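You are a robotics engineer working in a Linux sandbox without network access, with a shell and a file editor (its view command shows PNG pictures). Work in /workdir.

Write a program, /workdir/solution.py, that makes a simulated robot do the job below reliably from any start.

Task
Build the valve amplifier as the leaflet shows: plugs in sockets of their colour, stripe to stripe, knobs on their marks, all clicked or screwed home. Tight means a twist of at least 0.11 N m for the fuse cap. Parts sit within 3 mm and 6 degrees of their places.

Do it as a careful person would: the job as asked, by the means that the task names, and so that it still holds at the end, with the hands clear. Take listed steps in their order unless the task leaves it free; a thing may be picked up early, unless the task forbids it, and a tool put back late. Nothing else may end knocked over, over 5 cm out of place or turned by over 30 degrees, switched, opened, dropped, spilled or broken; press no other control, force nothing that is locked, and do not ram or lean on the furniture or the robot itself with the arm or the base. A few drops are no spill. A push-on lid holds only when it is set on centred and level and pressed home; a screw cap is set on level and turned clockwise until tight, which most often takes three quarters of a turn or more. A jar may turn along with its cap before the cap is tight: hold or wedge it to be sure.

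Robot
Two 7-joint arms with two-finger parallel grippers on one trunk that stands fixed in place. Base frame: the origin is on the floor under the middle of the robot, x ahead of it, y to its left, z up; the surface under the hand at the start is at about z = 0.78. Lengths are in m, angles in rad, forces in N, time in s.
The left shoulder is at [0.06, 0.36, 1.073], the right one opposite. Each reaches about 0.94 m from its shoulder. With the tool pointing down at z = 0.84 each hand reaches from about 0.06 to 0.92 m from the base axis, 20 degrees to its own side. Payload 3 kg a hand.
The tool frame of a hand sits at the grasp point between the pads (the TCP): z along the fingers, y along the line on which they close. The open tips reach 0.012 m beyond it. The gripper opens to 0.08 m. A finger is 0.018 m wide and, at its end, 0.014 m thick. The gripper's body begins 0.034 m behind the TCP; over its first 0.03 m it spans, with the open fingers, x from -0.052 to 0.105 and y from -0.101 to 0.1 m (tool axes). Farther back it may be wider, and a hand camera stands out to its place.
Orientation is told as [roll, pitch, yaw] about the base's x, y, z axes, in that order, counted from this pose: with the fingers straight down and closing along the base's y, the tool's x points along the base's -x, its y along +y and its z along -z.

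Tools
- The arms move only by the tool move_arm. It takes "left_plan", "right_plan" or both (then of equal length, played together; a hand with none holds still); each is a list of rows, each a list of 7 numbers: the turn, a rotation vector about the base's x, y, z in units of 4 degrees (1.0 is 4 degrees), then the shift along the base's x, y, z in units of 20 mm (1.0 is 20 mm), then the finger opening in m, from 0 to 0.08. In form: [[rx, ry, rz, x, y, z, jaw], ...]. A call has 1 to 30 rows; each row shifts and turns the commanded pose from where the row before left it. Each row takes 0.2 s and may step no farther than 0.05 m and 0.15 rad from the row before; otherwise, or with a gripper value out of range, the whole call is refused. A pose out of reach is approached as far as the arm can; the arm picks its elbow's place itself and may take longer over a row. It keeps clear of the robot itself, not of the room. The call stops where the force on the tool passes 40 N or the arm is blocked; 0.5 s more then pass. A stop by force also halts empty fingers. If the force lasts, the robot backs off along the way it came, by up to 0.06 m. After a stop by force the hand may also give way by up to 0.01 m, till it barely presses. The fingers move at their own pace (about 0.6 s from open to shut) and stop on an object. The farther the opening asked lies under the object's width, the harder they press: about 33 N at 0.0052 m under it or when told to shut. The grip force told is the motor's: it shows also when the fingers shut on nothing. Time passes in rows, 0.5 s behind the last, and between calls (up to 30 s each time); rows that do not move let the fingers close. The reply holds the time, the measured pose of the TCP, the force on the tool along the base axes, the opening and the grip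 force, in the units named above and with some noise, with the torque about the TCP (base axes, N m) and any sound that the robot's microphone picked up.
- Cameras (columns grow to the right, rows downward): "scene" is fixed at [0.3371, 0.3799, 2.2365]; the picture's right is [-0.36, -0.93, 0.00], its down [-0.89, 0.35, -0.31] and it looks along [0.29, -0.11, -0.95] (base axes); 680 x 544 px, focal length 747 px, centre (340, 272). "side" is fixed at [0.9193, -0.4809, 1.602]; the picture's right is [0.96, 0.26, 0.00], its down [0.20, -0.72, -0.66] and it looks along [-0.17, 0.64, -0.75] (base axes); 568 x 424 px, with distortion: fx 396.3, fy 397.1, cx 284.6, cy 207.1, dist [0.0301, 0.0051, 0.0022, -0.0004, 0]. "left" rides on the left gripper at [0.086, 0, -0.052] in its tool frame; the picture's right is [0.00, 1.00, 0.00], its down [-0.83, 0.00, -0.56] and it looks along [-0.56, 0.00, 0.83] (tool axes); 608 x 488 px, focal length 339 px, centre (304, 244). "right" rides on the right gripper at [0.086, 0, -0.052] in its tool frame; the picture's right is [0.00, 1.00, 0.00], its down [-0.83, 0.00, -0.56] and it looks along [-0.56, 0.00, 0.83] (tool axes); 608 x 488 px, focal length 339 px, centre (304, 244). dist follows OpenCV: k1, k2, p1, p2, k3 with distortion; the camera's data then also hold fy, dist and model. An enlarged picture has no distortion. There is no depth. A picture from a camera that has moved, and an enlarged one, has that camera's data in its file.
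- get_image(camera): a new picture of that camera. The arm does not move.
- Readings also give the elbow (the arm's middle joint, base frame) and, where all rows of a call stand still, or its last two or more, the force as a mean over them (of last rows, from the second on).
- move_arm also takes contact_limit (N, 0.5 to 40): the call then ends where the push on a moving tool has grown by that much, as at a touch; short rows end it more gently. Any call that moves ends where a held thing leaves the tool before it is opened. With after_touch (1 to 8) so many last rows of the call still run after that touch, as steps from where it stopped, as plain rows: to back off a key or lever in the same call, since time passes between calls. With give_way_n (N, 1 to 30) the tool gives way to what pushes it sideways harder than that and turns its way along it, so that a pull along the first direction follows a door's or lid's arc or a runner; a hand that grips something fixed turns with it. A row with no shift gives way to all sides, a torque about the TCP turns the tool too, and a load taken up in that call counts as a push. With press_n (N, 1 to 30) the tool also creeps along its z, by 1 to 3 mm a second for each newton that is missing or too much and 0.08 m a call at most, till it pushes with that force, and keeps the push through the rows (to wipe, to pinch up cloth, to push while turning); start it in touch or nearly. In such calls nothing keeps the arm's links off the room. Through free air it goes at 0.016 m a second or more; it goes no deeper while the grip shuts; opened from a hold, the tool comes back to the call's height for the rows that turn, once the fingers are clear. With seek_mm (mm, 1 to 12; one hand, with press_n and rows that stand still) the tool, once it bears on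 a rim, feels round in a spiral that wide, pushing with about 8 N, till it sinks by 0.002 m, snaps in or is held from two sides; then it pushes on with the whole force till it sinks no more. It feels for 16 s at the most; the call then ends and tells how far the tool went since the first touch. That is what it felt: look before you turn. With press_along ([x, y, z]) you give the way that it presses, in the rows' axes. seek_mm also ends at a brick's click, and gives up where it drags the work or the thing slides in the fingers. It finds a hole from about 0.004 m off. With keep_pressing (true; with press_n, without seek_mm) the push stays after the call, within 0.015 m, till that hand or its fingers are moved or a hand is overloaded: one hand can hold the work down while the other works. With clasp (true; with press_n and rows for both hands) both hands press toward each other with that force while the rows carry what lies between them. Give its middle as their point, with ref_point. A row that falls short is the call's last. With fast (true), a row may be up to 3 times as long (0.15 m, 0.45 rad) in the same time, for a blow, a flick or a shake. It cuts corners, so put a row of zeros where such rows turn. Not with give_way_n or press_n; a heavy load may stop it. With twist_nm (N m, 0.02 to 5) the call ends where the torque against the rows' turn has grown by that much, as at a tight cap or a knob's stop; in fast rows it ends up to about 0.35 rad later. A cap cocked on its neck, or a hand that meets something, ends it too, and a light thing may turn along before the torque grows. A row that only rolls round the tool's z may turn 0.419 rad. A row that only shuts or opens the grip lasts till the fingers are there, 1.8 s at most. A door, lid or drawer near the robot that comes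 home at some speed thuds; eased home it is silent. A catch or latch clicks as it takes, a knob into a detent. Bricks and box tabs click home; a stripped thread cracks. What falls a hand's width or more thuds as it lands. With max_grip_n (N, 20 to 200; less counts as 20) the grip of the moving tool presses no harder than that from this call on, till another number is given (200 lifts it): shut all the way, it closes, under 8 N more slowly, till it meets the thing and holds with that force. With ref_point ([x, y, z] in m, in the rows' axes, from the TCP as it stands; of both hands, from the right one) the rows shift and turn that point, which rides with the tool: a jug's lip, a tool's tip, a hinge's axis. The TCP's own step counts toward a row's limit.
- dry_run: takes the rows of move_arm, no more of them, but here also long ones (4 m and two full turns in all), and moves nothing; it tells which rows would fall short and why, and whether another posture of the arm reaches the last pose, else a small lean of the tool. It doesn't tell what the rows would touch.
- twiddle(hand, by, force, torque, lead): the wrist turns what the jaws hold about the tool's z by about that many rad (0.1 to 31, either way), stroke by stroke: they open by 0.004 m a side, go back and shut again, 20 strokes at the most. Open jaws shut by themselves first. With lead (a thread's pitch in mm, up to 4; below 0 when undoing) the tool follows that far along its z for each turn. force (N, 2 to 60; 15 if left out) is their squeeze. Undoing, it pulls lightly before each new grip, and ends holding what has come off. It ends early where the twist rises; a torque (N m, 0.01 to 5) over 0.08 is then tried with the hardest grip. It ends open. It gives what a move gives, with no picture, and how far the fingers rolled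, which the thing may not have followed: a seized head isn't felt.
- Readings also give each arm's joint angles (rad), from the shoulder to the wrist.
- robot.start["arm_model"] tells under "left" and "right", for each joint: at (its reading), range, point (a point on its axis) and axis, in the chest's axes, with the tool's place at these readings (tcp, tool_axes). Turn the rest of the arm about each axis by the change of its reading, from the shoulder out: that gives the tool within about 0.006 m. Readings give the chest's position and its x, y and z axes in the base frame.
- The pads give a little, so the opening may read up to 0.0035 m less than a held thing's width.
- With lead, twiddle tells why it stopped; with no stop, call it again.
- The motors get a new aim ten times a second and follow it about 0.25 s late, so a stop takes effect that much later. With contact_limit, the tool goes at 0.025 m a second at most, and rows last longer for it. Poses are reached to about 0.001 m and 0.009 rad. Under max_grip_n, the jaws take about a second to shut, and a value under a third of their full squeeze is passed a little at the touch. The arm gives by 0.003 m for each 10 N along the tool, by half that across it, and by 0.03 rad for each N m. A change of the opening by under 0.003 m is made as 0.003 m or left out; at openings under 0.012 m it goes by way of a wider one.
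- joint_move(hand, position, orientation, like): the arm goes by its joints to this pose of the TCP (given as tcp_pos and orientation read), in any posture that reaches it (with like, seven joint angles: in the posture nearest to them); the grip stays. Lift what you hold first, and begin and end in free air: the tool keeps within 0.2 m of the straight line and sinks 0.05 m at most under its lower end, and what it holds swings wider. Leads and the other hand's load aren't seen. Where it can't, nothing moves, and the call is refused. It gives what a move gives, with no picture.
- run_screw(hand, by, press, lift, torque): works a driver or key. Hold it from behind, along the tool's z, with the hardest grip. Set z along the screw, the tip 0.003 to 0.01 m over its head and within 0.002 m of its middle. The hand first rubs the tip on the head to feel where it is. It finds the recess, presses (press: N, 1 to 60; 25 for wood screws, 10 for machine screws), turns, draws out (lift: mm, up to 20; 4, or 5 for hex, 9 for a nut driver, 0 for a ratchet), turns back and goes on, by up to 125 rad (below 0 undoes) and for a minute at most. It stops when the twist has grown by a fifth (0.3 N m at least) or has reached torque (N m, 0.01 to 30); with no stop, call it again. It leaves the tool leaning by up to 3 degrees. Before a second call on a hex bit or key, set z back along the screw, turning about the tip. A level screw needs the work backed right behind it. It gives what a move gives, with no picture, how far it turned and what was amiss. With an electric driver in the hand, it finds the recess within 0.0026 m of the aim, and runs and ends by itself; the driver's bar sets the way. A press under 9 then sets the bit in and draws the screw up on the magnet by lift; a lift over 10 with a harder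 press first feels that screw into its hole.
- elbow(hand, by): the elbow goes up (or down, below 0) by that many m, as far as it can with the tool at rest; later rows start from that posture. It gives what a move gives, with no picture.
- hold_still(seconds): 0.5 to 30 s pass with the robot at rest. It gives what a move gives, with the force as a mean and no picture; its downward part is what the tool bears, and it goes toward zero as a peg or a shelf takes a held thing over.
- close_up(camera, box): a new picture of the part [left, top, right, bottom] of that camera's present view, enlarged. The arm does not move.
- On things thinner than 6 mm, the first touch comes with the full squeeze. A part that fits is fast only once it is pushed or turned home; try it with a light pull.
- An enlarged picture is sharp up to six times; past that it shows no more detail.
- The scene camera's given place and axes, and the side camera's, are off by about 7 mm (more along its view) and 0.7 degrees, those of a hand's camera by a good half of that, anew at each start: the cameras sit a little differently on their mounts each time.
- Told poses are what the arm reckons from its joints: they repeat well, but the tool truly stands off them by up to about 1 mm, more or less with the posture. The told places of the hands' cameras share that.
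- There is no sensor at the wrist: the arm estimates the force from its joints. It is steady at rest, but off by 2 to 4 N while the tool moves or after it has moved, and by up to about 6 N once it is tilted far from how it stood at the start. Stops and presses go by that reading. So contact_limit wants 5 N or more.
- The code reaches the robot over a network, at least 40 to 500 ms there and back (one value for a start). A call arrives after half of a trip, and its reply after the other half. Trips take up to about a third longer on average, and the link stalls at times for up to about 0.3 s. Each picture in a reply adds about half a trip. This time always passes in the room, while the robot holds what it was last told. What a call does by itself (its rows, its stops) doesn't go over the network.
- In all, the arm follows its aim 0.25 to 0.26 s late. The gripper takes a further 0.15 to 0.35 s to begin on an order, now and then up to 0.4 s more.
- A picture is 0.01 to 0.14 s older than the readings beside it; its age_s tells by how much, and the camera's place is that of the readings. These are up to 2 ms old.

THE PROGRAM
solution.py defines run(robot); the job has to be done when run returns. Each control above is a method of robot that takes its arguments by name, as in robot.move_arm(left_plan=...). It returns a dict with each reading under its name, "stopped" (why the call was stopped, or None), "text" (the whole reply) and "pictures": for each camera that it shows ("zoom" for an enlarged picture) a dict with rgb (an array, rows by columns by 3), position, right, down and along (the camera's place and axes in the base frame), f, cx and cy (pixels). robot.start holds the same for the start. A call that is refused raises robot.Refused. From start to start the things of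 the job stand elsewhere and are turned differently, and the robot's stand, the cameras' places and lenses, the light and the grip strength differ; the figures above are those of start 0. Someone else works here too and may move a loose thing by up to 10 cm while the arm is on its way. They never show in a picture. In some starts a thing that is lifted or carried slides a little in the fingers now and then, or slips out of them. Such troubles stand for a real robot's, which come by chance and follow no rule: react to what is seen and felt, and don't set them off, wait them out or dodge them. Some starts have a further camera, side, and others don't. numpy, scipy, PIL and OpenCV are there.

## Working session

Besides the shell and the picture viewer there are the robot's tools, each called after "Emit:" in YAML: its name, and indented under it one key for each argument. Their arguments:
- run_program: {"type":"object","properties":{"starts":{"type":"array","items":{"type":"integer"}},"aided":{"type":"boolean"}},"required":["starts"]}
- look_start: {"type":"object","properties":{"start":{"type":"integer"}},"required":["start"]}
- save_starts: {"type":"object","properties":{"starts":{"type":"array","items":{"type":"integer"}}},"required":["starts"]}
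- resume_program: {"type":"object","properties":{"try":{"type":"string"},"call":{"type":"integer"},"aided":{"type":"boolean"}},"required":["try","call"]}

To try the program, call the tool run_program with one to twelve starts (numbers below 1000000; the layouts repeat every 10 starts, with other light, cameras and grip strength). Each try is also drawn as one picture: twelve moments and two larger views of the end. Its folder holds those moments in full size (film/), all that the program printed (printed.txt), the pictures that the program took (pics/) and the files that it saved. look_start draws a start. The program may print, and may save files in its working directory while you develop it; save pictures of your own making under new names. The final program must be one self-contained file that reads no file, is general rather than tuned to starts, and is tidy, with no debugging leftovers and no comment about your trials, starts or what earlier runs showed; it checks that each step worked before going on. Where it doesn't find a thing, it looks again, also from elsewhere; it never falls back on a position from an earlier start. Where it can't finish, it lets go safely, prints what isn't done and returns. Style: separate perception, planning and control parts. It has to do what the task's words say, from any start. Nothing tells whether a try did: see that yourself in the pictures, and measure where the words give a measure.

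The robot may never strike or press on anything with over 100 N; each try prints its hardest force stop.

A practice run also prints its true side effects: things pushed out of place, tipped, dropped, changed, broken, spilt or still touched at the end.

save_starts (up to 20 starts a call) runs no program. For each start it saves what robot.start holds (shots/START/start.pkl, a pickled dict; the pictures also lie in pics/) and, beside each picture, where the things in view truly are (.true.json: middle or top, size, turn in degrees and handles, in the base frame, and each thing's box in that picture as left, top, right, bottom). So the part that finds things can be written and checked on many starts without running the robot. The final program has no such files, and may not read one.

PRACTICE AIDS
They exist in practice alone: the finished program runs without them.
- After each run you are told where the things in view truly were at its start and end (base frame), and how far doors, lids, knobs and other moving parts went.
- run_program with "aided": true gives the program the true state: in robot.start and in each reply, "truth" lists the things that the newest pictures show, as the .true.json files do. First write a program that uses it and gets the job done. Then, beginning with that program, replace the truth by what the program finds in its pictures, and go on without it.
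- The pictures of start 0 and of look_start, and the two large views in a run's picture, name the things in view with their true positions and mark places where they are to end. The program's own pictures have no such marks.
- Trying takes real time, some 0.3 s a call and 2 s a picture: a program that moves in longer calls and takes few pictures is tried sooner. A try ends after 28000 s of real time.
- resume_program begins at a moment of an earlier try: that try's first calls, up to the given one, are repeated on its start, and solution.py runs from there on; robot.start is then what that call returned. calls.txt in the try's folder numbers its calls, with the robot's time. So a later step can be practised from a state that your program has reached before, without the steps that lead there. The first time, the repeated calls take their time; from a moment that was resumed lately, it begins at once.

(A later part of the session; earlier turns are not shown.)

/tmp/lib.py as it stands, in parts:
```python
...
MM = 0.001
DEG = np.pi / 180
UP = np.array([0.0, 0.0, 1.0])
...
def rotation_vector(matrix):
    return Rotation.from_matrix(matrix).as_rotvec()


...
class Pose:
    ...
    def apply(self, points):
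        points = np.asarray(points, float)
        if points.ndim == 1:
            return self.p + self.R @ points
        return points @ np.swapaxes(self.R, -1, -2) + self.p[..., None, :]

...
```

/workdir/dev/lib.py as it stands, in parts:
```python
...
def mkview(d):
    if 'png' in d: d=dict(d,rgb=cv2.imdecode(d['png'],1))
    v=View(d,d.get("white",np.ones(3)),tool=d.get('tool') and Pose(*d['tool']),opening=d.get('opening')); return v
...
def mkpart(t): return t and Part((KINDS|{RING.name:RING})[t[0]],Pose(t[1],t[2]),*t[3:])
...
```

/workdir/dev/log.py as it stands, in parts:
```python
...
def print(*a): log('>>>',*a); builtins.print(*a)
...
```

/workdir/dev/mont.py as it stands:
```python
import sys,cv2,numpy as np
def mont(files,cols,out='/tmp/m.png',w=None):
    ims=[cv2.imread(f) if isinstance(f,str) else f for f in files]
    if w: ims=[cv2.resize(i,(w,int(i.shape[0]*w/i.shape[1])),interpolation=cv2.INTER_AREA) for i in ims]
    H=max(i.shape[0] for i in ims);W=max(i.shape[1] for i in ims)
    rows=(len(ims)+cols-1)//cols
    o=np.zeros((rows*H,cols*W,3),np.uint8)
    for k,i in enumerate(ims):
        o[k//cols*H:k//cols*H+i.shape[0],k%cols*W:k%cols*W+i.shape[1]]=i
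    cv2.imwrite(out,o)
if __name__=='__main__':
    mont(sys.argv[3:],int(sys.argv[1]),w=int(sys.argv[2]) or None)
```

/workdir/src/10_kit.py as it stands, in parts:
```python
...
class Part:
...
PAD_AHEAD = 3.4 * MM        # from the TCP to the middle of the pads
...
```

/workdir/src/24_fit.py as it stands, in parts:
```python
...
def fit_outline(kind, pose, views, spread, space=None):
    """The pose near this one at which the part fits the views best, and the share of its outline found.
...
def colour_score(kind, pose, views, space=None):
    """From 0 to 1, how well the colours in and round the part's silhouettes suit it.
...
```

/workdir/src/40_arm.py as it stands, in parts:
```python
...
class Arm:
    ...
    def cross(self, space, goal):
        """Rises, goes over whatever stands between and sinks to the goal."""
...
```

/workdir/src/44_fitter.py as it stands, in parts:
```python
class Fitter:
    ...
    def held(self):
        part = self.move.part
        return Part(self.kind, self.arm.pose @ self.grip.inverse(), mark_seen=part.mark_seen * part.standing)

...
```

```bash
cd /workdir && cat dev/t_held.py dev/lib.py dev/log.py; ls -la /tmp/held.pkl; ls runs | tail -30
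```

```text
from lib import *
out=[]
for f in sorted(glob.glob('/workdir/runs/%s/log.txt'%sys.argv[1])):
    for r in stream(f.replace('log.txt','rec.pkl')):
        if r['what']=='held':
            q=mkpart(r['parts'][0]); T=[t for t in r['truth'] or [] if t['name']==q.kind.name and np.linalg.norm(q.middle-t['centre'])<.025]
            out.append((f[14:25]+'#%d'%r['n'],r['views'][0],r['parts'],T and T[0]))
pickle.dump(out,open('/tmp/held.pkl','wb')); print(len(out),out[0][3])
import glob,sys,pickle,time,os
sys.path.insert(0,'/workdir/dev')
for _f in sorted(glob.glob('/workdir/src/*.py')):
    exec(compile(open(_f).read(),_f,'exec'))
from mont import mont
np.set_printoptions(precision=4,suppress=True,linewidth=200)
def mkview(d):
    if 'png' in d: d=dict(d,rgb=cv2.imdecode(d['png'],1))
    v=View(d,d.get("white",np.ones(3)),tool=d.get('tool') and Pose(*d['tool']),opening=d.get('opening')); return v
def dataset(k):
    d=pickle.load(open(glob.glob(f'/workdir/runs/00[89]_start{k}/data.pkl')[0],'rb'))
    return [mkview(v) for v in d['survey']],Pose(*d['chassis'][0]),d['truth']
STARTS=[0,1,2,3,4,5,6,7,8,9,10,14,17]
KINDS={k.name:k for k in LEAFLET}
def tri(obs):
    A=np.zeros((3,3));b=np.zeros(3)
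    for v,uv in obs:
        r=unit(v.rays(uv));M=np.eye(3)-np.outer(r,r);A+=M;b+=M@v.camera.p
    return np.linalg.solve(A,b)
def gam(rgb,g=0.5): return (255*(rgb/255.)**g).astype(np.uint8)[...,::-1].copy()
def draw(v,items,g=.6,crop=None,size=300):
    im=gam(v.rgb,g); off=np.zeros(2); k=1
    if crop is not None:
        c=v.project(crop[0]); r=crop[1]/v.pixel_size(crop[0]); k=size/2/r; off=c-r
        im=cv2.warpAffine(im,np.array([[k,0,-k*off[0]],[0,k,-k*off[1]]]),(size,size),flags=cv2.INTER_CUBIC)
    for kind,pose,*col in items:
        p,_=kind.shape.outline(pose.inverse().apply(v.camera.p),2*MM)
        p=pose.apply(p); sh=v.shows(p)
        for q in ((v.project(p)-off)*k)[sh]: cv2.circle(im,(int(q[0]*16),int(q[1]*16)),14,col[0] if col else (255,0,255),-1,cv2.LINE_AA,4)
    return im
def label(im,t): cv2.putText(im,t,(3,14),0,.45,(0,0,0),3); cv2.putText(im,t,(3,14),0,.45,(0,255,255),1); return im
def stream(f):
    for g in sorted(glob.glob(f.replace('rec.pkl','rec*.pkl'))):
        with open(g,'rb') as h:
            while True:
                try: yield pickle.load(h)
                except (EOFError,pickle.UnpicklingError): break
def mkpart(t): return t and Part((KINDS|{RING.name:RING})[t[0]],Pose(t[1],t[2]),*t[3:])
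def terr(q,truth):
    T=[t for t in truth or [] if t['name']==q.kind.name and np.linalg.norm(q.middle-t['centre'])<.025]
    if not T: return ''
    t=min(T,key=lambda t:np.linalg.norm(q.middle-t['centre']))
    return 'ERR %s lean %.0f/%d%s'%(((q.middle-t['centre'])/MM).round(1),q.pose.lean/DEG,t['tilt'],' yaw %.1f'%(wrap(q.kind.symmetry*(q.pose.yaw-(t['yaw']+90)*DEG))/q.kind.symmetry/DEG) if q.kind.symmetry and q.standing else '')
def rspace(r,q):
    return Space(Pose(*r['chassis']),[p for p in map(mkpart,r['bench']) if not(p.kind is q.kind and np.linalg.norm(p.middle-q.middle)<.012)])


# ---------------- dev logging ----------------
import pickle, time, traceback, builtins
np.set_printoptions(precision=4, suppress=True, linewidth=200)
_T0=time.time(); _LOG=open('log.txt','w'); _S=dict(truth=None,calls=0,t=0,n=0,seen={})
def log(*a): builtins.print('%4d %5.0f c%d'%(time.time()-_T0,_S['t'],_S['calls']),*a,file=_LOG,flush=True)
def print(*a): log('>>>',*a); builtins.print(*a)
def dumpv(v): return dict(png=cv2.imencode('.jpg',v.rgb,[cv2.IMWRITE_JPEG_QUALITY,98,cv2.IMWRITE_JPEG_SAMPLING_FACTOR,cv2.IMWRITE_JPEG_SAMPLING_FACTOR_444])[1],position=v.camera.p,right=v.camera.R[:,0],down=v.camera.R[:,1],along=v.camera.R[:,2],f=v.focal,cx=v.centre[0]+.5,cy=v.centre[1]+.5,tool=None if v.tool is None else (v.tool.p,v.tool.R),opening=v.opening,white=v.white)
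def dumpp(q): return q and (q.kind.name,q.pose.p,q.pose.R,q.score,q.doubt,q.seat,q.mark_seen)
def rec(what,views,*parts):
    b=_S.get('bench'); _S['n']+=1
    pickle.dump(dict(n=_S['n'],what=what,views=[dumpv(v) for v in views],parts=[dumpp(q) for q in parts],truth=_S['truth'],call=_S['calls'],chassis=(b.chassis.p,b.chassis.R),bench=[dumpp(q) for q in b.parts]),h:=open('rec%02d.pkl'%(_S['n']//25),'ab')); h.close(); return '#%d'%_S['n']
def err(q):
    T=[t for t in _S['truth'] or [] if t['name']==q.kind.name and np.linalg.norm(q.middle-t['centre'])<.025]
    if not T: return ''
    t=min(T,key=lambda t:np.linalg.norm(q.middle-t['centre']))
    return 'ERR %s lean %.0f/%d%s'%(((q.middle-t['centre'])/MM).round(1),q.pose.lean/DEG,t['tilt'],' yaw %.1f'%(wrap(q.kind.symmetry*(q.pose.yaw-(t['yaw']+90)*DEG))/q.kind.symmetry/DEG) if q.kind.symmetry and q.standing else '')
def pd(q): return 'None' if not q else '%s %s s%.2f%s %s'%(q.kind.name,q.middle.round(3),q.score,' M %.2f'%q.mark_seen if q.marked else '',err(q))
_TR=open('trace.pkl','wb')
class Spy:
    def __init__(s,r): s.r=r; s.start=r.start; s.Refused=r.Refused; pickle.dump(('start',{},{k:v for k,v in r.start.items() if k!='pictures'}),_TR)
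    def __getattr__(s,n):
        def f(**k):
            try: o=getattr(s.r,n)(**k)
            except s.Refused as e: log('   REFUSED',n,str(e)[:200]); raise
            _S['calls']+=1; _S['t']=o.get('time_s',_S['t'])
            pickle.dump((n,k,dict({a:b for a,b in o.items() if a not in('pictures','truth')},real=time.time()-_T0)),_TR); _TR.flush()
            if n in('get_image','close_up'): _S['truth']=o.get('truth')
            h=[l[:200] for l in o['text'].splitlines() if not l.startswith(('left_','right_','chest','time_s','stops so','stopped')) and 'joints allow' not in l] if n not in('get_image','close_up') else []
            st=o['stopped'] or ''
            if 'changed by as much' in st: st=''
            if h or st: log('   !',n,*h,st[:150])
            return o
        return f
def wrapf(owner,name,after):
    g=globals(); f=g[name] if owner is None else getattr(owner,name)
    def w(*a,**k):
        t=time.time(); r=f(*a,**k); _S['dt']=time.time()-t; after(r,*a,**k); return r
    g.__setitem__(name,w) if owner is None else setattr(owner,name,w)
wrapf(Bench,'__init__',lambda r,s,*a:_S.update(bench=s))
wrapf(Lookout,'calibrate',lambda r,s,h:log('calib',h,(s.crew.arms[h].mount_error/MM).round(1),s.bench.chassis.p,'%.4f'%s.bench.chassis.yaw,s.crew.arms[h].white.round(2)))
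wrapf(None,'find_parts',lambda r,v,*a,**k:log('search',(rec('deck',[],*r) if k['on_deck'] else rec('survey',v,*r)),len(v),len(r),'%.0fs'%_S['dt']))
wrapf(Lookout,'survey',lambda r,s,*a,**k:log('surveyed: missing',[k.name for k in LEAFLET if s.bench.missing(k)],'rings',len(s.bench.loose(RING))))
wrapf(None,'measure',lambda r,q,v,*a,**k:_S.update(m=(v,q,r)))
def _ex(r,s,q,*a,**k):
    v,q0,f=_S.pop('m',([],q,None)); log('examine',rec('examine',v,q,f),len(v),'OK' if r else 'REJECT','from s%.2f'%q.score,pd(f))
wrapf(Lookout,'examine',_ex)
wrapf(None,'fit_part',lambda r,*a,**k:_S.update(f=r,f0=_S.get('f')))
def _cf(r,v,q,sp):
    f=Part(q.kind,*fit_outline(q.kind,q.pose,[v],freedom(1*MM,.3*MM,.005,.02),sp)); f=rechecked(replace(f,mark_seen=q.mark_seen),v,sp)
    log('  confirm' if q.seat is None else '  SEATED',rec('confirm',[v],q,f),r,'d%.1f/%.1f'%(np.linalg.norm(q.middle-f.middle)/MM,(q.pose.inverse()@f.pose).yaw/DEG),'s%.2f'%f.score,'M'*int(f.marked),q.kind.name,err(q))
wrapf(None,'confirms',_cf)
wrapf(None,'measure_held',lambda r,q,v,*a:log('  held',rec('held',[v],q,r),'s%.2f/%.2f'%(_S['f0'].score,_S['f'].score),'d',((r.pose.p-q.pose.p)/MM).round(1),(rotation_vector(r.pose.R@q.pose.R.T)/DEG).round(1),'M' if r.marked else '',err(r),'prior',err(q)))
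wrapf(Planner,'next_move',lambda m,s,k:log('plan %.0fs'%_S['dt'],m and '%s %s %s -> %s tilt %d/%d cost %.1f grip %s'%(m.part.kind.name,m.part.middle.round(3),m.hand,'PUSH %s'%((m.goal.p-m.part.pose.p)/MM).round() if not m.width else 'UNDO' if m.part.seat is not None else 'ring' if m.ring else 'mat' if m.seat is None else m.seat,180.5-(m.part.pose@m.grip).lean/DEG,180.5-(m.goal@m.grip).lean/DEG,m.cost,(m.grip.p/MM).round())))
wrapf(Arm,'lower',lambda r,s,g,*a,**k:log('  lower',r,((s.pose.p-g.p)/MM).round(1),(rotation_vector(s.pose.R@g.R.T)/DEG).round(1),s.force,s.width))
wrapf(Fitter,'take',lambda r,s:log('  taken',s.arm.width,s.move.width,s.arm.reading('grasp_force')))
wrapf(Fitter,'push_home',lambda r,s,f:log('  push',r,'h%.1f'%(s.height/MM),s.arm.force))
_run=run
def run(robot):
    try: _run(Spy(robot))
    except BaseException: log(traceback.format_exc()); builtins.print(traceback.format_exc()[-500:])
    log('end')
Builder.TRIES=8
_ds=Builder.do_step
Builder.do_step=lambda s,k:(_ds(s,k),log('== step',k.name,s.bench.free_seats(k),'MB',__import__('resource').getrusage(0).ru_maxrss//1000))[0]
-rw-r--r-- 1 agent agent 79788254 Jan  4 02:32 /tmp/held.pkl
020_start24
020_start25
020_start27
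020_start28
021_start2
021_start3
021_start7
022_start30
022_start31
022_start34
022_start36
022_start39
023_start36
024_start36
025_start41
025_start42
025_start43
025_start45
025_start48
026_start3
027_start40
027_start44
027_start46
027_start47
027_start49
028_start50
028_start51
028_start55
028_start56
028_start57
```

```bash
cd /workdir/dev && cat > t_held2.py <<'EOF'
from lib import *
H=pickle.load(open('/tmp/held.pkl','rb'))
out=[]
for name,vd,parts,t in H:
    part=mkpart(parts[0]); view=mkview(vd)
    def spread(slide, swivel):
        turns = view.tool.R * [0.01, swivel, 0.01]
        shifts = np.cross(turns.T, part.middle - view.tool.apply(PAD_AHEAD * UP)).T
        return np.block([[view.tool.R * [slide, 0.3 * MM, slide], shifts], [np.zeros((3, 3)), turns]])
    row=[]
    for d in ((0.8*MM,.02),(5*MM,.15)):
        pose,o=fit_outline(part.kind,part.pose,[view],spread(*d))
        c=colour_score(part.kind,pose,[view])
        q=Part(part.kind,pose)
        e=(np.linalg.norm(q.middle-t['centre'])/MM, abs(q.pose.lean/DEG-t['tilt'])) if t else (np.nan,np.nan)
        row.append((o,c,*e,np.linalg.norm(q.middle-part.middle)/MM,np.linalg.norm(rotation_vector(pose.R@part.pose.R.T))/DEG))
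    e0=(np.linalg.norm(part.middle-t['centre'])/MM, abs(part.pose.lean/DEG-t['tilt'])) if t else (np.nan,np.nan)
    out.append((name,part.kind.name,e0,row))
pickle.dump(out,open('/tmp/held2.pkl','wb'))
EOF
( ulimit -v 1700000; OMP_NUM_THREADS=1 timeout 550 python3 t_held2.py ); cat > /tmp/a.py <<'EOF'
import pickle,numpy as np
out=pickle.load(open('/tmp/held2.pkl','rb'))
for name,k,e0,(f,s) in out:
    sf,ss=np.sqrt(f[0]*f[1]),np.sqrt(s[0]*s[1])
    old=ss>1.15*sf
    if old or s[0]>1.15*f[0] or f[2]>2.5 or f[3]>4:
        print('%-17s %-12s e0 %4.1f/%2.0f | firm o%.2f c%.2f e %4.1f/%2.0f | slid o%.2f c%.2f e %4.1f/%2.0f d %4.1f/%2.0f %s'%(name,k[:12],*e0,*f[:4],*s,'OLD-SLID'*int(old)))
EOF
python3 /tmp/a.py
```

```text
025_start41#65    power valve  e0  1.7/ 1 | firm o0.54 c0.20 e  1.2/ 1 | slid o0.56 c0.28 e  1.5/ 1 d  0.5/ 2 OLD-SLID
025_start41#109   driver valve e0  2.1/ 0 | firm o0.43 c0.24 e  3.0/ 0 | slid o0.49 c0.24 e  3.5/ 0 d  1.5/ 0 
025_start42#54    power valve  e0  3.0/ 0 | firm o0.46 c0.26 e  3.0/ 0 | slid o0.46 c0.26 e  3.1/ 0 d  0.3/ 0 
025_start42#76    power valve  e0  2.9/ 0 | firm o0.55 c0.34 e  3.3/ 0 | slid o0.56 c0.34 e  3.9/ 0 d  1.2/ 1 
025_start42#83    power valve  e0  2.6/ 0 | firm o0.52 c0.30 e  2.6/ 0 | slid o0.53 c0.29 e  3.4/ 0 d  1.1/ 0 
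025_start42#115   valve shield e0  1.5/ 0 | firm o0.58 c0.24 e  1.4/ 0 | slid o0.70 c0.37 e  2.7/ 1 d  2.2/ 1 OLD-SLID
025_start43#65    power valve  e0  3.1/ 1 | firm o0.36 c0.34 e  2.7/ 1 | slid o0.43 c0.34 e  1.3/ 1 d  2.9/ 0 
025_start43#116   driver valve e0  1.5/ 1 | firm o0.43 c0.68 e  1.2/ 1 | slid o0.52 c0.67 e  2.5/ 5 d  2.6/ 6 
025_start43#123   driver valve e0  3.5/ 6 | firm o0.38 c0.55 e  3.1/ 6 | slid o0.36 c0.50 e  3.2/ 5 d  1.3/ 1 
025_start43#138   valve shield e0  3.6/ 1 | firm o0.61 c0.02 e  2.9/ 0 | slid o0.62 c0.02 e  5.2/ 1 d  1.6/ 1 
025_start43#140   valve shield e0  2.2/ 0 | firm o0.64 c0.02 e  2.7/ 0 | slid o0.62 c0.03 e  5.0/ 0 d  2.8/ 0 
025_start43#141   valve shield e0  2.6/ 0 | firm o0.62 c0.03 e  2.6/ 0 | slid o0.62 c0.03 e  2.9/ 0 d  0.4/ 0 
025_start43#142   valve shield e0  2.8/ 0 | firm o0.64 c0.02 e  3.4/ 0 | slid o0.65 c0.02 e  3.5/ 0 d  1.0/ 0 
025_start43#143   valve shield e0  3.0/ 0 | firm o0.62 c0.03 e  2.9/ 0 | slid o0.61 c0.03 e  2.3/ 5 d  1.7/ 5 
025_start45#61    power valve  e0  2.4/ 1 | firm o0.40 c0.20 e  2.6/ 0 | slid o0.44 c0.25 e  1.2/ 2 d  2.8/ 3 OLD-SLID
025_start45#95    power valve  e0  6.6/ 3 | firm o0.37 c0.35 e  5.3/ 2 | slid o0.41 c0.32 e  1.8/ 2 d  6.3/ 1 
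025_start45#119   power valve  e0  1.3/ 3 | firm o0.46 c0.62 e  1.2/ 1 | slid o0.54 c0.62 e  1.7/ 2 d  0.5/ 5 
025_start45#157   valve shield e0  0.5/ 1 | firm o0.55 c0.06 e  0.6/ 1 | slid o0.56 c0.08 e  1.8/ 0 d  1.5/ 1 OLD-SLID
025_start48#27    transformer  e0 10.6/156 | firm o0.20 c0.45 e 11.7/155 | slid o0.64 c0.74 e  6.1/133 d  6.4/23 OLD-SLID
025_start48#30    transformer  e0  2.5/84 | firm o0.34 c0.83 e  2.3/83 | slid o0.57 c0.82 e  1.2/76 d  3.3/ 8 OLD-SLID
025_start48#40    transformer  e0  1.2/179 | firm o0.57 c0.82 e  0.5/178 | slid o0.58 c0.80 e  1.1/176 d  1.3/ 2 
025_start48#96    rectifier va e0  2.8/ 5 | firm o0.18 c0.48 e  2.9/ 5 | slid o0.21 c0.50 e  3.3/ 2 d  5.1/ 3 
025_start48#138   power valve  e0  2.7/ 0 | firm o0.37 c0.35 e  2.9/ 1 | slid o0.36 c0.37 e  3.4/ 1 d  1.1/ 1 
025_start48#163   driver valve e0  0.4/ 1 | firm o0.50 c0.52 e  0.4/ 0 | slid o0.58 c0.50 e  0.9/ 4 d  0.7/ 5 
025_start48#185   valve shield e0  0.8/ 1 | firm o0.60 c0.02 e  0.7/ 0 | slid o0.45 c0.24 e  5.2/ 5 d  4.9/ 6 OLD-SLID
025_start48#186   valve shield e0  4.4/ 5 | firm o0.36 c0.01 e  4.4/ 5 | slid o0.36 c0.01 e  4.5/ 5 d  0.2/ 1 
025_start48#207   pilot jewel  e0  nan/nan | firm o0.58 c0.85 e  nan/nan | slid o0.68 c0.85 e  nan/nan d  0.3/ 3 
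027_start40#45    power valve  e0  2.2/ 1 | firm o0.36 c0.20 e  2.5/ 1 | slid o0.40 c0.24 e  3.6/ 0 d  1.5/ 1 OLD-SLID
027_start44#13    transformer  e0  5.9/ 1 | firm o0.16 c0.69 e  6.0/ 1 | slid o0.18 c0.72 e  6.3/ 1 d  1.8/ 2 
027_start44#51    power valve  e0  2.2/ 1 | firm o0.29 c0.41 e  1.8/ 1 | slid o0.38 c0.35 e  2.2/ 0 d  1.3/ 1 
027_start44#75    driver valve e0  2.1/ 0 | firm o0.47 c0.57 e  1.9/ 1 | slid o0.55 c0.51 e  1.6/ 4 d  1.1/ 4 
027_start44#105   control knob e0  0.4/ 0 | firm o0.68 c0.01 e  0.4/ 1 | slid o0.71 c0.02 e  0.4/ 2 d  0.6/ 1 OLD-SLID
027_start46#39    rectifier va e0  1.0/ 1 | firm o0.45 c0.64 e  0.6/ 1 | slid o0.52 c0.64 e  2.5/ 0 d  2.5/ 1 
027_start47#16    transformer  e0  7.2/ 2 | firm o0.17 c0.63 e  7.4/ 1 | slid o0.74 c0.72 e  1.0/ 1 d  6.4/ 1 OLD-SLID
027_start47#23    transformer  e0  7.5/ 5 | firm o0.18 c0.81 e  7.0/ 5 | slid o0.38 c0.74 e 13.2/10 d  5.9/15 OLD-SLID
027_start49#102   valve shield e0  0.2/ 0 | firm o0.56 c0.03 e  0.8/ 0 | slid o0.55 c0.15 e  3.5/ 2 d  3.4/ 2 OLD-SLID
028_start50#11    transformer  e0  1.1/ 0 | firm o0.37 c0.74 e  1.0/ 0 | slid o0.45 c0.60 e  3.8/ 5 d  4.7/ 5 
028_start50#39    rectifier va e0  1.5/ 1 | firm o0.31 c0.30 e  1.6/ 1 | slid o0.36 c0.26 e  2.6/ 2 d  2.1/ 3 
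028_start50#57    power valve  e0  2.7/ 1 | firm o0.18 c0.24 e  2.9/ 1 | slid o0.34 c0.29 e  1.3/ 0 d  1.5/ 1 OLD-SLID
028_start50#67    power valve  e0  1.4/ 1 | firm o0.43 c0.35 e  2.3/ 1 | slid o0.50 c0.31 e  4.5/ 0 d  3.2/ 1 
028_start50#84    driver valve e0  1.6/ 1 | firm o0.38 c0.66 e  1.6/ 1 | slid o0.48 c0.63 e  1.6/ 3 d  0.6/ 4 
028_start50#101   valve shield e0  0.8/ 0 | firm o0.44 c0.24 e  0.7/ 0 | slid o0.54 c0.39 e  3.7/ 2 d  3.8/ 2 OLD-SLID
028_start50#111   valve shield e0  0.7/ 0 | firm o0.54 c0.08 e  0.4/ 1 | slid o0.65 c0.02 e  2.3/ 2 d  2.8/ 2 
028_start50#117   control knob e0  nan/nan | firm o0.58 c0.51 e  nan/nan | slid o0.68 c0.52 e  nan/nan d  3.4/15 
028_start51#106   valve shield e0  1.0/ 0 | firm o0.59 c0.03 e  1.2/ 0 | slid o0.46 c0.07 e  4.3/11 d  4.2/11 OLD-SLID
028_start51#107   valve shield e0  4.1/11 | firm o0.48 c0.02 e  4.4/12 | slid o0.54 c0.02 e  0.9/ 1 d  3.3/10 
028_start55#19    transformer  e0  5.2/ 1 | firm o0.47 c0.63 e  4.3/ 0 | slid o0.48 c0.63 e  4.0/ 0 d  1.3/ 1 
028_start55#91    driver valve e0  1.4/ 1 | firm o0.59 c0.09 e  1.0/ 0 | slid o0.60 c0.14 e  0.3/ 0 d  1.2/ 1 OLD-SLID
028_start55#102   valve shield e0  1.2/ 0 | firm o0.54 c0.03 e  0.6/ 0 | slid o0.55 c0.24 e  3.5/ 2 d  4.1/ 2 OLD-SLID
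028_start55#103   valve shield e0  3.6/ 2 | firm o0.52 c0.09 e  3.8/ 2 | slid o0.54 c0.08 e  2.5/ 1 d  1.1/ 1 
028_start55#104   valve shield e0  3.1/ 2 | firm o0.56 c0.06 e  3.3/ 2 | slid o0.56 c0.07 e  3.3/ 2 d  0.2/ 0 
028_start55#105   valve shield e0  4.1/ 2 | firm o0.53 c0.03 e  4.0/ 2 | slid o0.52 c0.03 e  4.1/ 2 d  0.2/ 0 
028_start55#106   valve shield e0  3.7/ 1 | firm o0.52 c0.03 e  3.6/ 0 | slid o0.51 c0.03 e  2.3/ 1 d  1.5/ 0 
028_start55#107   valve shield e0  3.4/ 2 | firm o0.54 c0.04 e  3.3/ 2 | slid o0.54 c0.06 e  3.3/ 2 d  0.2/ 0 OLD-SLID
028_start55#108   valve shield e0  3.0/ 2 | firm o0.55 c0.07 e  3.3/ 2 | slid o0.55 c0.03 e  3.4/ 2 d  0.3/ 0 
028_start55#109   valve shield e0  4.0/ 0 | firm o0.53 c0.13 e  4.2/ 0 | slid o0.58 c0.31 e  2.0/ 1 d  2.0/ 1 OLD-SLID
028_start55#114   valve shield e0  0.5/ 1 | firm o0.54 c0.06 e  0.2/ 1 | slid o0.54 c0.27 e  3.2/ 0 d  3.7/ 1 OLD-SLID
028_start55#115   valve shield e0  3.4/ 3 | firm o0.57 c0.08 e  3.7/ 2 | slid o0.56 c0.08 e  3.8/ 2 d  0.5/ 1 
028_start55#116   valve shield e0  3.8/ 2 | firm o0.54 c0.17 e  4.2/ 2 | slid o0.55 c0.19 e  4.5/ 2 d  0.8/ 0 
028_start55#117   valve shield e0  2.8/ 2 | firm o0.52 c0.16 e  3.5/ 2 | slid o0.54 c0.03 e  1.4/ 0 d  1.7/ 2 
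028_start55#118   valve shield e0  4.3/ 2 | firm o0.53 c0.14 e  3.9/ 2 | slid o0.56 c0.03 e  2.0/ 1 d  3.0/ 2 
028_start55#119   valve shield e0  4.4/ 1 | firm o0.57 c0.11 e  4.4/ 2 | slid o0.59 c0.35 e  1.9/ 1 d  2.5/ 1 OLD-SLID
028_start55#130   valve shield e0  2.7/ 0 | firm o0.53 c0.03 e  2.8/ 1 | slid o0.53 c0.03 e  4.9/ 3 d  2.8/ 3 
028_start56#45    rectifier va e0  3.2/ 3 | firm o0.45 c0.57 e  1.5/ 3 | slid o0.55 c0.58 e  1.9/ 1 d  4.1/ 3 
028_start56#107   driver valve e0  8.8/ 9 | firm o0.25 c0.48 e  8.7/ 8 | slid o0.59 c0.60 e  0.9/ 2 d  8.2/ 7 OLD-SLID
028_start57#25    transformer  e0  3.1/ 7 | firm o0.16 c0.67 e  3.1/ 7 | slid o0.14 c0.63 e  4.5/ 6 d  3.5/ 1 
028_start57#32    capacitor ca e0  1.8/ 3 | firm o0.62 c0.40 e  2.6/ 3 | slid o0.68 c0.40 e  2.9/ 2 d  2.2/ 1 
028_start57#66    power valve  e0  2.1/ 0 | firm o0.49 c0.30 e  2.7/ 0 | slid o0.51 c0.30 e  3.7/ 1 d  1.8/ 1 
028_start57#70    power valve  e0  3.6/ 2 | firm o0.49 c0.34 e  3.0/ 1 | slid o0.49 c0.35 e  2.8/ 1 d  1.0/ 1 
028_start57#103   power valve  e0  2.5/ 1 | firm o0.47 c0.45 e  2.5/ 1 | slid o0.48 c0.44 e  4.2/ 1 d  2.4/ 2 
028_start57#155   fuse cap     e0  nan/nan | firm o0.50 c0.78 e  nan/nan | slid o0.71 c0.80 e  nan/nan d  4.3/ 1 OLD-SLID
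```

```bash
cd /workdir/dev && cat show.py; grep -n "#10[0-9]\|#11[0-9]" ../runs/028_start55/log.txt | cut -c1-220; C=3 python3 show.py 028_start55 102 105 114
```

```text
from lib import *
# show.py run n n n ... : draw recorded views with prior (cyan) and fit (magenta)
run=sys.argv[1]; want=[int(x) for x in sys.argv[2:]]; ims=[]
for r in stream(f'/workdir/runs/{run}/rec.pkl'):
    if r['n'] in want:
        ps=[mkpart(t) for t in r['parts']]
        for d in r['views']:
            v=mkview(d)
            items=[(q.kind,q.pose,(255,255,0) if i==0 and r['what']!='survey' else (255,0,255)) for i,q in enumerate(ps) if q and (r['what']!='survey' or q.score>.33)]
            ims.append(label(draw(v,items,g=float(os.environ.get('G',.5))),'#%d %s %s'%(r['n'],r['what'],' '.join('%.2f'%q.score for q in ps[:2] if q))))
            if os.environ.get('RAW'): ims.append(gam(v.rgb,float(os.environ.get('G',.5))))
    if r['n']>=max(want): break
cols=int(os.environ.get('C',min(len(ims),4 if len(ims)>6 else 3))); w=min(608,1600//cols); ims=[cv2.resize(i,(w,w*488//608),interpolation=cv2.INTER_AREA) for i in ims]
ims+=[0*ims[0]]*(-len(ims)%cols)
cv2.imwrite('/tmp/m.png',np.vstack([np.hstack(ims[i:i+cols]) for i in range(0,len(ims),cols)]))
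252:1409  1264 c712 examine #100 2 OK from s0.53 valve shield [ 0.732 -0.261  0.816] s0.48 M 1.00 ERR [ 0.5 -0.8  0.1] lean 0/0
254:1413  1267 c714   confirm #101 True d0.9/-0.0 s0.63 M valve shield ERR [ 0.5 -0.8  0.1] lean 0/0
257:1430  1279 c720   held #102 s0.12/0.35 d [-1.2  0.4  3.5] [ 0.1 -1.7  0. ] M ERR [-2.4  0.7  2.4] lean 2/0 prior ERR [-0.4  0.3 -1.1] lean 0/0
259:1450  1290 c726   held #103 s0.22/0.18 d [-0.5  0.1  0.2] [ 0.   0.5 -0. ] M ERR [-1.9 -0.1  3.4] lean 0/2 prior ERR [-1.7 -0.2  3.2] lean 0/2
261:1470  1299 c731   held #104 s0.17/0.18 d [-0.4 -0.1  0.1] [-0.1  0.5  0. ] M ERR [-1.8  0.5  2.7] lean 0/2 prior ERR [-1.6  0.5  2.6] lean 0/2
263:1486  1307 c736   held #105 s0.13/0.13 d [-0.  -0.1 -0. ] [-0.1  0.3  0. ] M ERR [-2.6  0.1  3. ] lean 0/2 prior ERR [-2.7  0.2  3.1] lean 0/2
265:1507  1317 c741   held #106 s0.13/0.13 d [ 0.1  0.1 -0.2] [-0.  -0.3 -0. ] M ERR [-2.3 -0.2  2.8] lean 1/1 prior ERR [-2.3 -0.2  2.9] lean 0/1
267:1523  1326 c746   held #107 s0.17/0.16 d [ 0.  -0.1 -0. ] [0.  0.1 0. ] M ERR [-2.1  0.7  2.5] lean 0/2 prior ERR [-2.2  0.7  2.5] lean 0/2
269:1542  1334 c752   held #108 s0.21/0.16 d [-0.2 -0.   0.2] [-0.1  0.   0. ] M ERR [-2.   0.6  2.5] lean 0/2 prior ERR [-1.8  0.5  2.4] lean 0/2
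271:1567  1347 c758   held #109 s0.26/0.42 d [ 0.1  0.9 -1.5] [-1.  -0.2  0. ] M ERR [ 0.2 -1.5  1.4] lean 0/1 prior ERR [ 0.2 -2.8  2.9] lean 1/1
274:1643  1414 c807 search #110 20 36 4s
275:1643  1414 c807 search #111 20 0 0s
278:1660  1434 c813 examine #112 2 OK from s0.52 valve shield [ 0.733 -0.262  0.816] s0.50 M 1.00 ERR [-0.2 -0.3  0.1] lean 0/0
280:1663  1438 c815   confirm #113 True d0.9/-0.0 s0.65 M valve shield ERR [-0.2 -0.3  0.1] lean 0/0
283:1674  1448 c821   held #114 s0.17/0.38 d [-1.7 -0.5  2.8] [ 0.1 -1.3  0. ] M ERR [-2.1 -0.4  2.4] lean 1/1 prior ERR [ 0.2  0.1 -0.5] lean 0/1
285:1688  1458 c827   held #115 s0.20/0.16 d [-0.8 -0.1  0.1] [-0.1  0.8  0. ] M ERR [-2.5 -0.1  2.8] lean 1/3 prior ERR [-2.1 -0.   2.7] lean 0/3
287:1700  1466 c832   held #116 s0.30/0.32 d [-0.1 -0.   0.4] [ 0. -0.  0.] M ERR [-2.5 -0.7  3.4] lean 0/2 prior ERR [-2.3 -0.6  3. ] lean 0/2
289:1714  1474 c837   held #117 s0.24/0.13 d [-0.5 -0.1  0.6] [-0.1  0.3  0. ] M ERR [-2.1 -0.9  2.6] lean 0/2 prior ERR [-1.8 -0.8  2. ] lean 0/2
291:1725  1482 c842   held #118 s0.27/0.16 d [ 0.1  0.1 -0.5] [ 0.1 -0.2 -0. ] M ERR [-2.6 -0.7  2.8] lean 0/2 prior ERR [-2.6 -0.8  3.3] lean 0/2
292:1730  1487 c844   held #119 s0.25/0.45 d [ 0.3  1.  -1.9] [-1.4  0.1  0. ] M ERR [ 0.3 -1.3  1.4] lean 1/2 prior ERR [-0.1 -2.9  3.3] lean 1/2
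```

View /tmp/m.png

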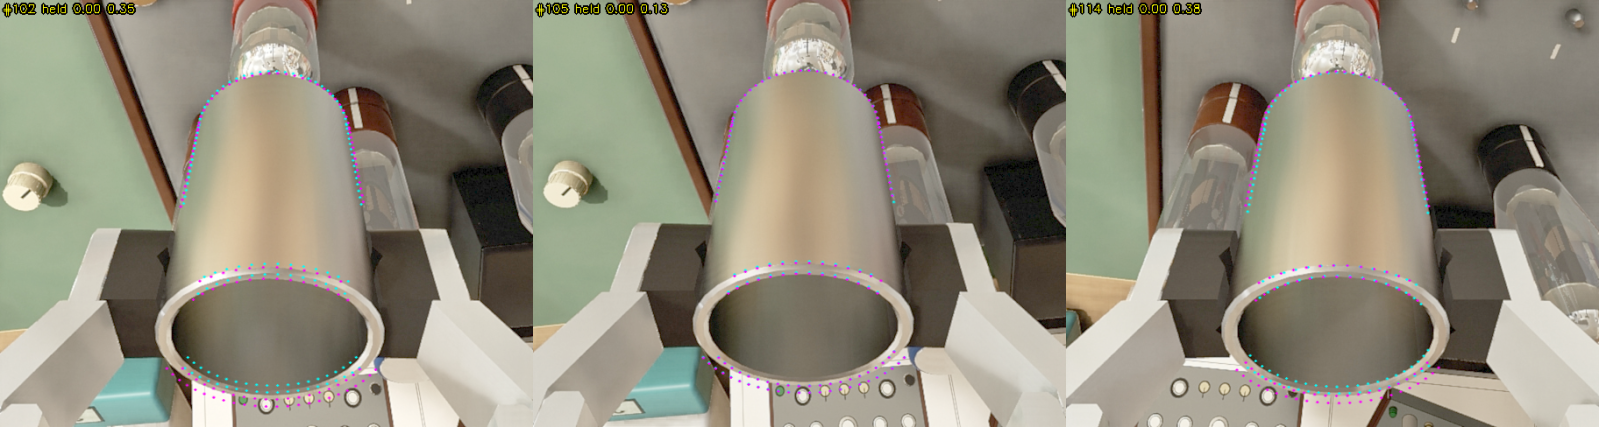

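```bash
cd /workdir && cat src/20_view.py; grep -n "SHIELD" src/10_kit.py
```

```text
# ======================================================================================
# Perception
# ======================================================================================

# For each material, how much its hue varies and its usual shades, dark to bright, where the deck is grey.
MATERIALS = {
    "mat": (0.07, (4, 7, 3), (8, 13, 6), (27, 38, 25), (80, 103, 83)),
    "wood": (0.06, (36, 21, 7), (70, 48, 26), (140, 105, 68), (205, 173, 133)),
    "black": (0.07, (3, 3, 2), (9, 8, 6), (32, 30, 29)),
    "glass": (0.07, (27, 26, 23), (54, 52, 49), (110, 107, 105)),
    "metal": (0.06, (75, 69, 62), (104, 98, 96), (220, 225, 245)),
    "cream": (0.05, (60, 50, 30), (138, 122, 90), (200, 188, 154), (228, 222, 200)),
    "brown": (0.13, (12, 3, 1), (37, 10, 4), (60, 24, 10), (90, 52, 42)),
    "red": (0.15, (30, 3, 2), (85, 10, 6), (144, 34, 26), (180, 75, 68)),
    "blue": (0.13, (4, 6, 16), (10, 24, 55), (41, 61, 110), (85, 102, 150)),
    "green": (0.2, (2, 18, 2), (10, 52, 13), (24, 72, 28), (45, 130, 55))}
SHADE_LOW, SHADE_STEP, SHADE_COUNT = np.array([1.7, -1.6, -1.5]), np.array([0.15, 0.025, 0.03]), (27, 148, 87)


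def shade(rgb):
    """Logarithmic brightness, redness and blueness."""
    red, green, blue = np.log(np.moveaxis(rgb, -1, 0) + 6)
    return np.stack([(red + green + blue) / 3, red - green, blue - green], axis=-1)


@cache
def likeness_tables():
    """For each material and shade, from 0 to 255, how likely it is against the likeliest material."""
    ticks = [low + step * np.arange(count) for low, step, count in zip(SHADE_LOW, SHADE_STEP, SHADE_COUNT)]
    chances = np.zeros((len(MATERIALS), *SHADE_COUNT), np.float32)
    for chance, (variation, *shades) in zip(chances, MATERIALS.values()):
        shades = shade(np.array(shades, float))
        for usual in np.linspace(shades[:-1], shades[1:], 5).reshape(-1, 3):
            hue = variation + 0.03 * max(3.2 - usual[0], 0)
            terms = [((t - u) / w) ** 2 for t, u, w in zip(ticks, usual, (0.35, hue, 1.2 * hue))]
            np.maximum(chance, np.exp(-0.5 * np.minimum(sum(np.ix_(*terms)), 60)), out=chance)
    tables = 255 * (chances / (chances.max(axis=0) + 0.01)) ** 0.7
    return dict(zip(MATERIALS, tables.astype(np.uint8).reshape(len(MATERIALS), -1)))


class View:
    """A picture with its camera. The mount error is a shift and a turn in the camera's axes."""

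    def __init__(self, picture, white=np.ones(3), tool=None, opening=None):
        self.rgb = np.ascontiguousarray(picture["rgb"])
        left, _, right = np.linalg.svd(np.column_stack([picture[k] for k in ("right", "down", "along")]))
        self.told = Pose(picture["position"], left @ right)
        self.focal = float(picture["f"])
        self.centre = np.array([picture["cx"], picture["cy"]], float) - 0.5
        self.size = np.array(self.rgb.shape[1::-1])
        self.white, self.tool, self.opening = white, tool, opening
        self.likenesses = {}
        self.camera = self.told

    def remount(self, error):
        self.camera = self.told @ Pose(error[:3], rotation(error[3:6]))
        return self

    def project(self, points):
        local = (points - self.camera.p) @ self.camera.R
        return local[..., :2] / np.maximum(local[..., 2:], 1e-3) * self.focal + self.centre

    def rays(self, pixels):
        flat = (np.asarray(pixels, float) - self.centre) / self.focal
        return np.concatenate([flat, np.ones_like(flat[..., :1])], axis=-1) @ self.camera.R.T

    def at_height(self, pixels, z):
        rays = self.rays(pixels)
        return self.camera.p + rays * (z - self.camera.p[2]) / np.minimum(rays[..., 2:], -1e-3)

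    def pixel_size(self, point):
        return abs((point - self.camera.p) @ self.camera.axis) / self.focal

    def contains(self, points, border=2):
        pixels = self.project(points)
        return np.all((pixels >= border) & (pixels < self.size - 1 - border), axis=-1)

    def sample(self, image, points):
        return sample(image, self.project(points))

    @cached_property
    def tones(self):
        """Logarithmic brightness and two hues, weighted so that shadows count for little."""
        mix = np.array([[0.33, 0.33, 0.33], [1.5, -1.5, 0.0], [-0.6, -0.6, 1.2]], np.float32)
        return np.log(cv2.GaussianBlur(self.rgb.astype(np.float32), (0, 0), 0.7) + 14) @ mix.T

    @cached_property
    def shades(self):
        """Each pixel's place in the tables of likeness."""
        rgb = self.rgb.astype(np.float32)
        sharp, soft = (cv2.GaussianBlur(rgb, (0, 0), blur) for blur in (0.8, 2.0))
        rgb = np.where(soft.max(axis=2, keepdims=True) < 25, soft, sharp) / self.white.astype(np.float32)
        index = np.rint((shade(rgb) - SHADE_LOW) / SHADE_STEP).astype(np.int32)
        return np.ravel_multi_index(np.moveaxis(index, 2, 0), SHADE_COUNT, mode="clip").astype(np.int32)

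    def likeness(self, material):
        if material not in self.likenesses:
            self.likenesses[material] = likeness_tables()[material][self.shades]
        return self.likenesses[material]

    def covered(self, solids, margin):
        """A mask of the pixels that these convex solids cover."""
        mask = np.zeros(self.rgb.shape[:2], np.uint8)
        for shape, pose in solids:
            points = pose.apply(shape.hull)
            points = points[(points - self.camera.p) @ self.camera.axis > 0.02]
            if len(points) > 2:
                hull = cv2.convexHull(np.rint(self.project(points)).astype(np.int32))
                cv2.fillConvexPoly(mask, hull, 1)
                cv2.polylines(mask, [hull], True, 1, 1 + int(2 * margin / self.pixel_size(points.mean(axis=0))))
        return mask

    @cached_property
    def fingers(self):
        solids = [] if self.tool is None else finger_solids(self.opening)
        return self.covered([(shape, self.tool @ pose) for shape, pose in solids], 2 * MM)

    def shows(self, points, space=None):
        """Which points are in the picture and hidden neither by the fingers nor by what fills the space."""
        seen = self.contains(points, 4) & (self.sample(self.fingers, points) == 0)
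        return seen if space is None else seen & space.in_sight(self.camera.p, points)

    def patch(self, image, frame, half, step):
        """The image as it lies on the xy plane of a frame: rows run along x, columns along y."""
        ticks = np.arange(-round(half / step), round(half / step) + 1) * step
        points = frame.p + ticks[:, None, None] * frame.R[:, 0] + ticks[None, :, None] * frame.R[:, 1]
        return self.sample(image, points)


def sample(image, pixels):
    """Interpolates an image at an array of (column, row) places."""
    shape = pixels.shape[:-1]
    if pixels.size == 0:
        return np.zeros(shape + image.shape[2:], image.dtype)
    grid = np.clip(pixels, -1e4, 1e4).astype(np.float32).reshape(-1, shape[-1] if shape else 1, 2)
    values = cv2.remap(image, grid, None, cv2.INTER_LINEAR, borderMode=cv2.BORDER_REPLICATE)
    return values.reshape(shape + image.shape[2:])


def blobs(mask, least_area):
    """The middles (column, row) and areas of the connected regions of a mask."""
    _, _, stats, middles = cv2.connectedComponentsWithStats(mask.astype(np.uint8))
    return [(m, s[cv2.CC_STAT_AREA]) for m, s in zip(middles[1:], stats[1:]) if s[cv2.CC_STAT_AREA] >= least_area]


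def peak_offset(before, at, after):
    """Where the parabola through three equally spaced values peaks."""
    return np.clip(0.5 * (before - after) / np.minimum(before + after - 2 * at, -1e-9), -1, 1)


179:SHIELD = Kind(
182:SHIELD_FOOT = rod(-1, 1.5, 19, bore=16.5)
192:LEAFLET = (COVER, CAPACITOR, RECTIFIER, POWER, DRIVER, SHIELD, KNOB, JEWEL, FUSE_CAP)
```

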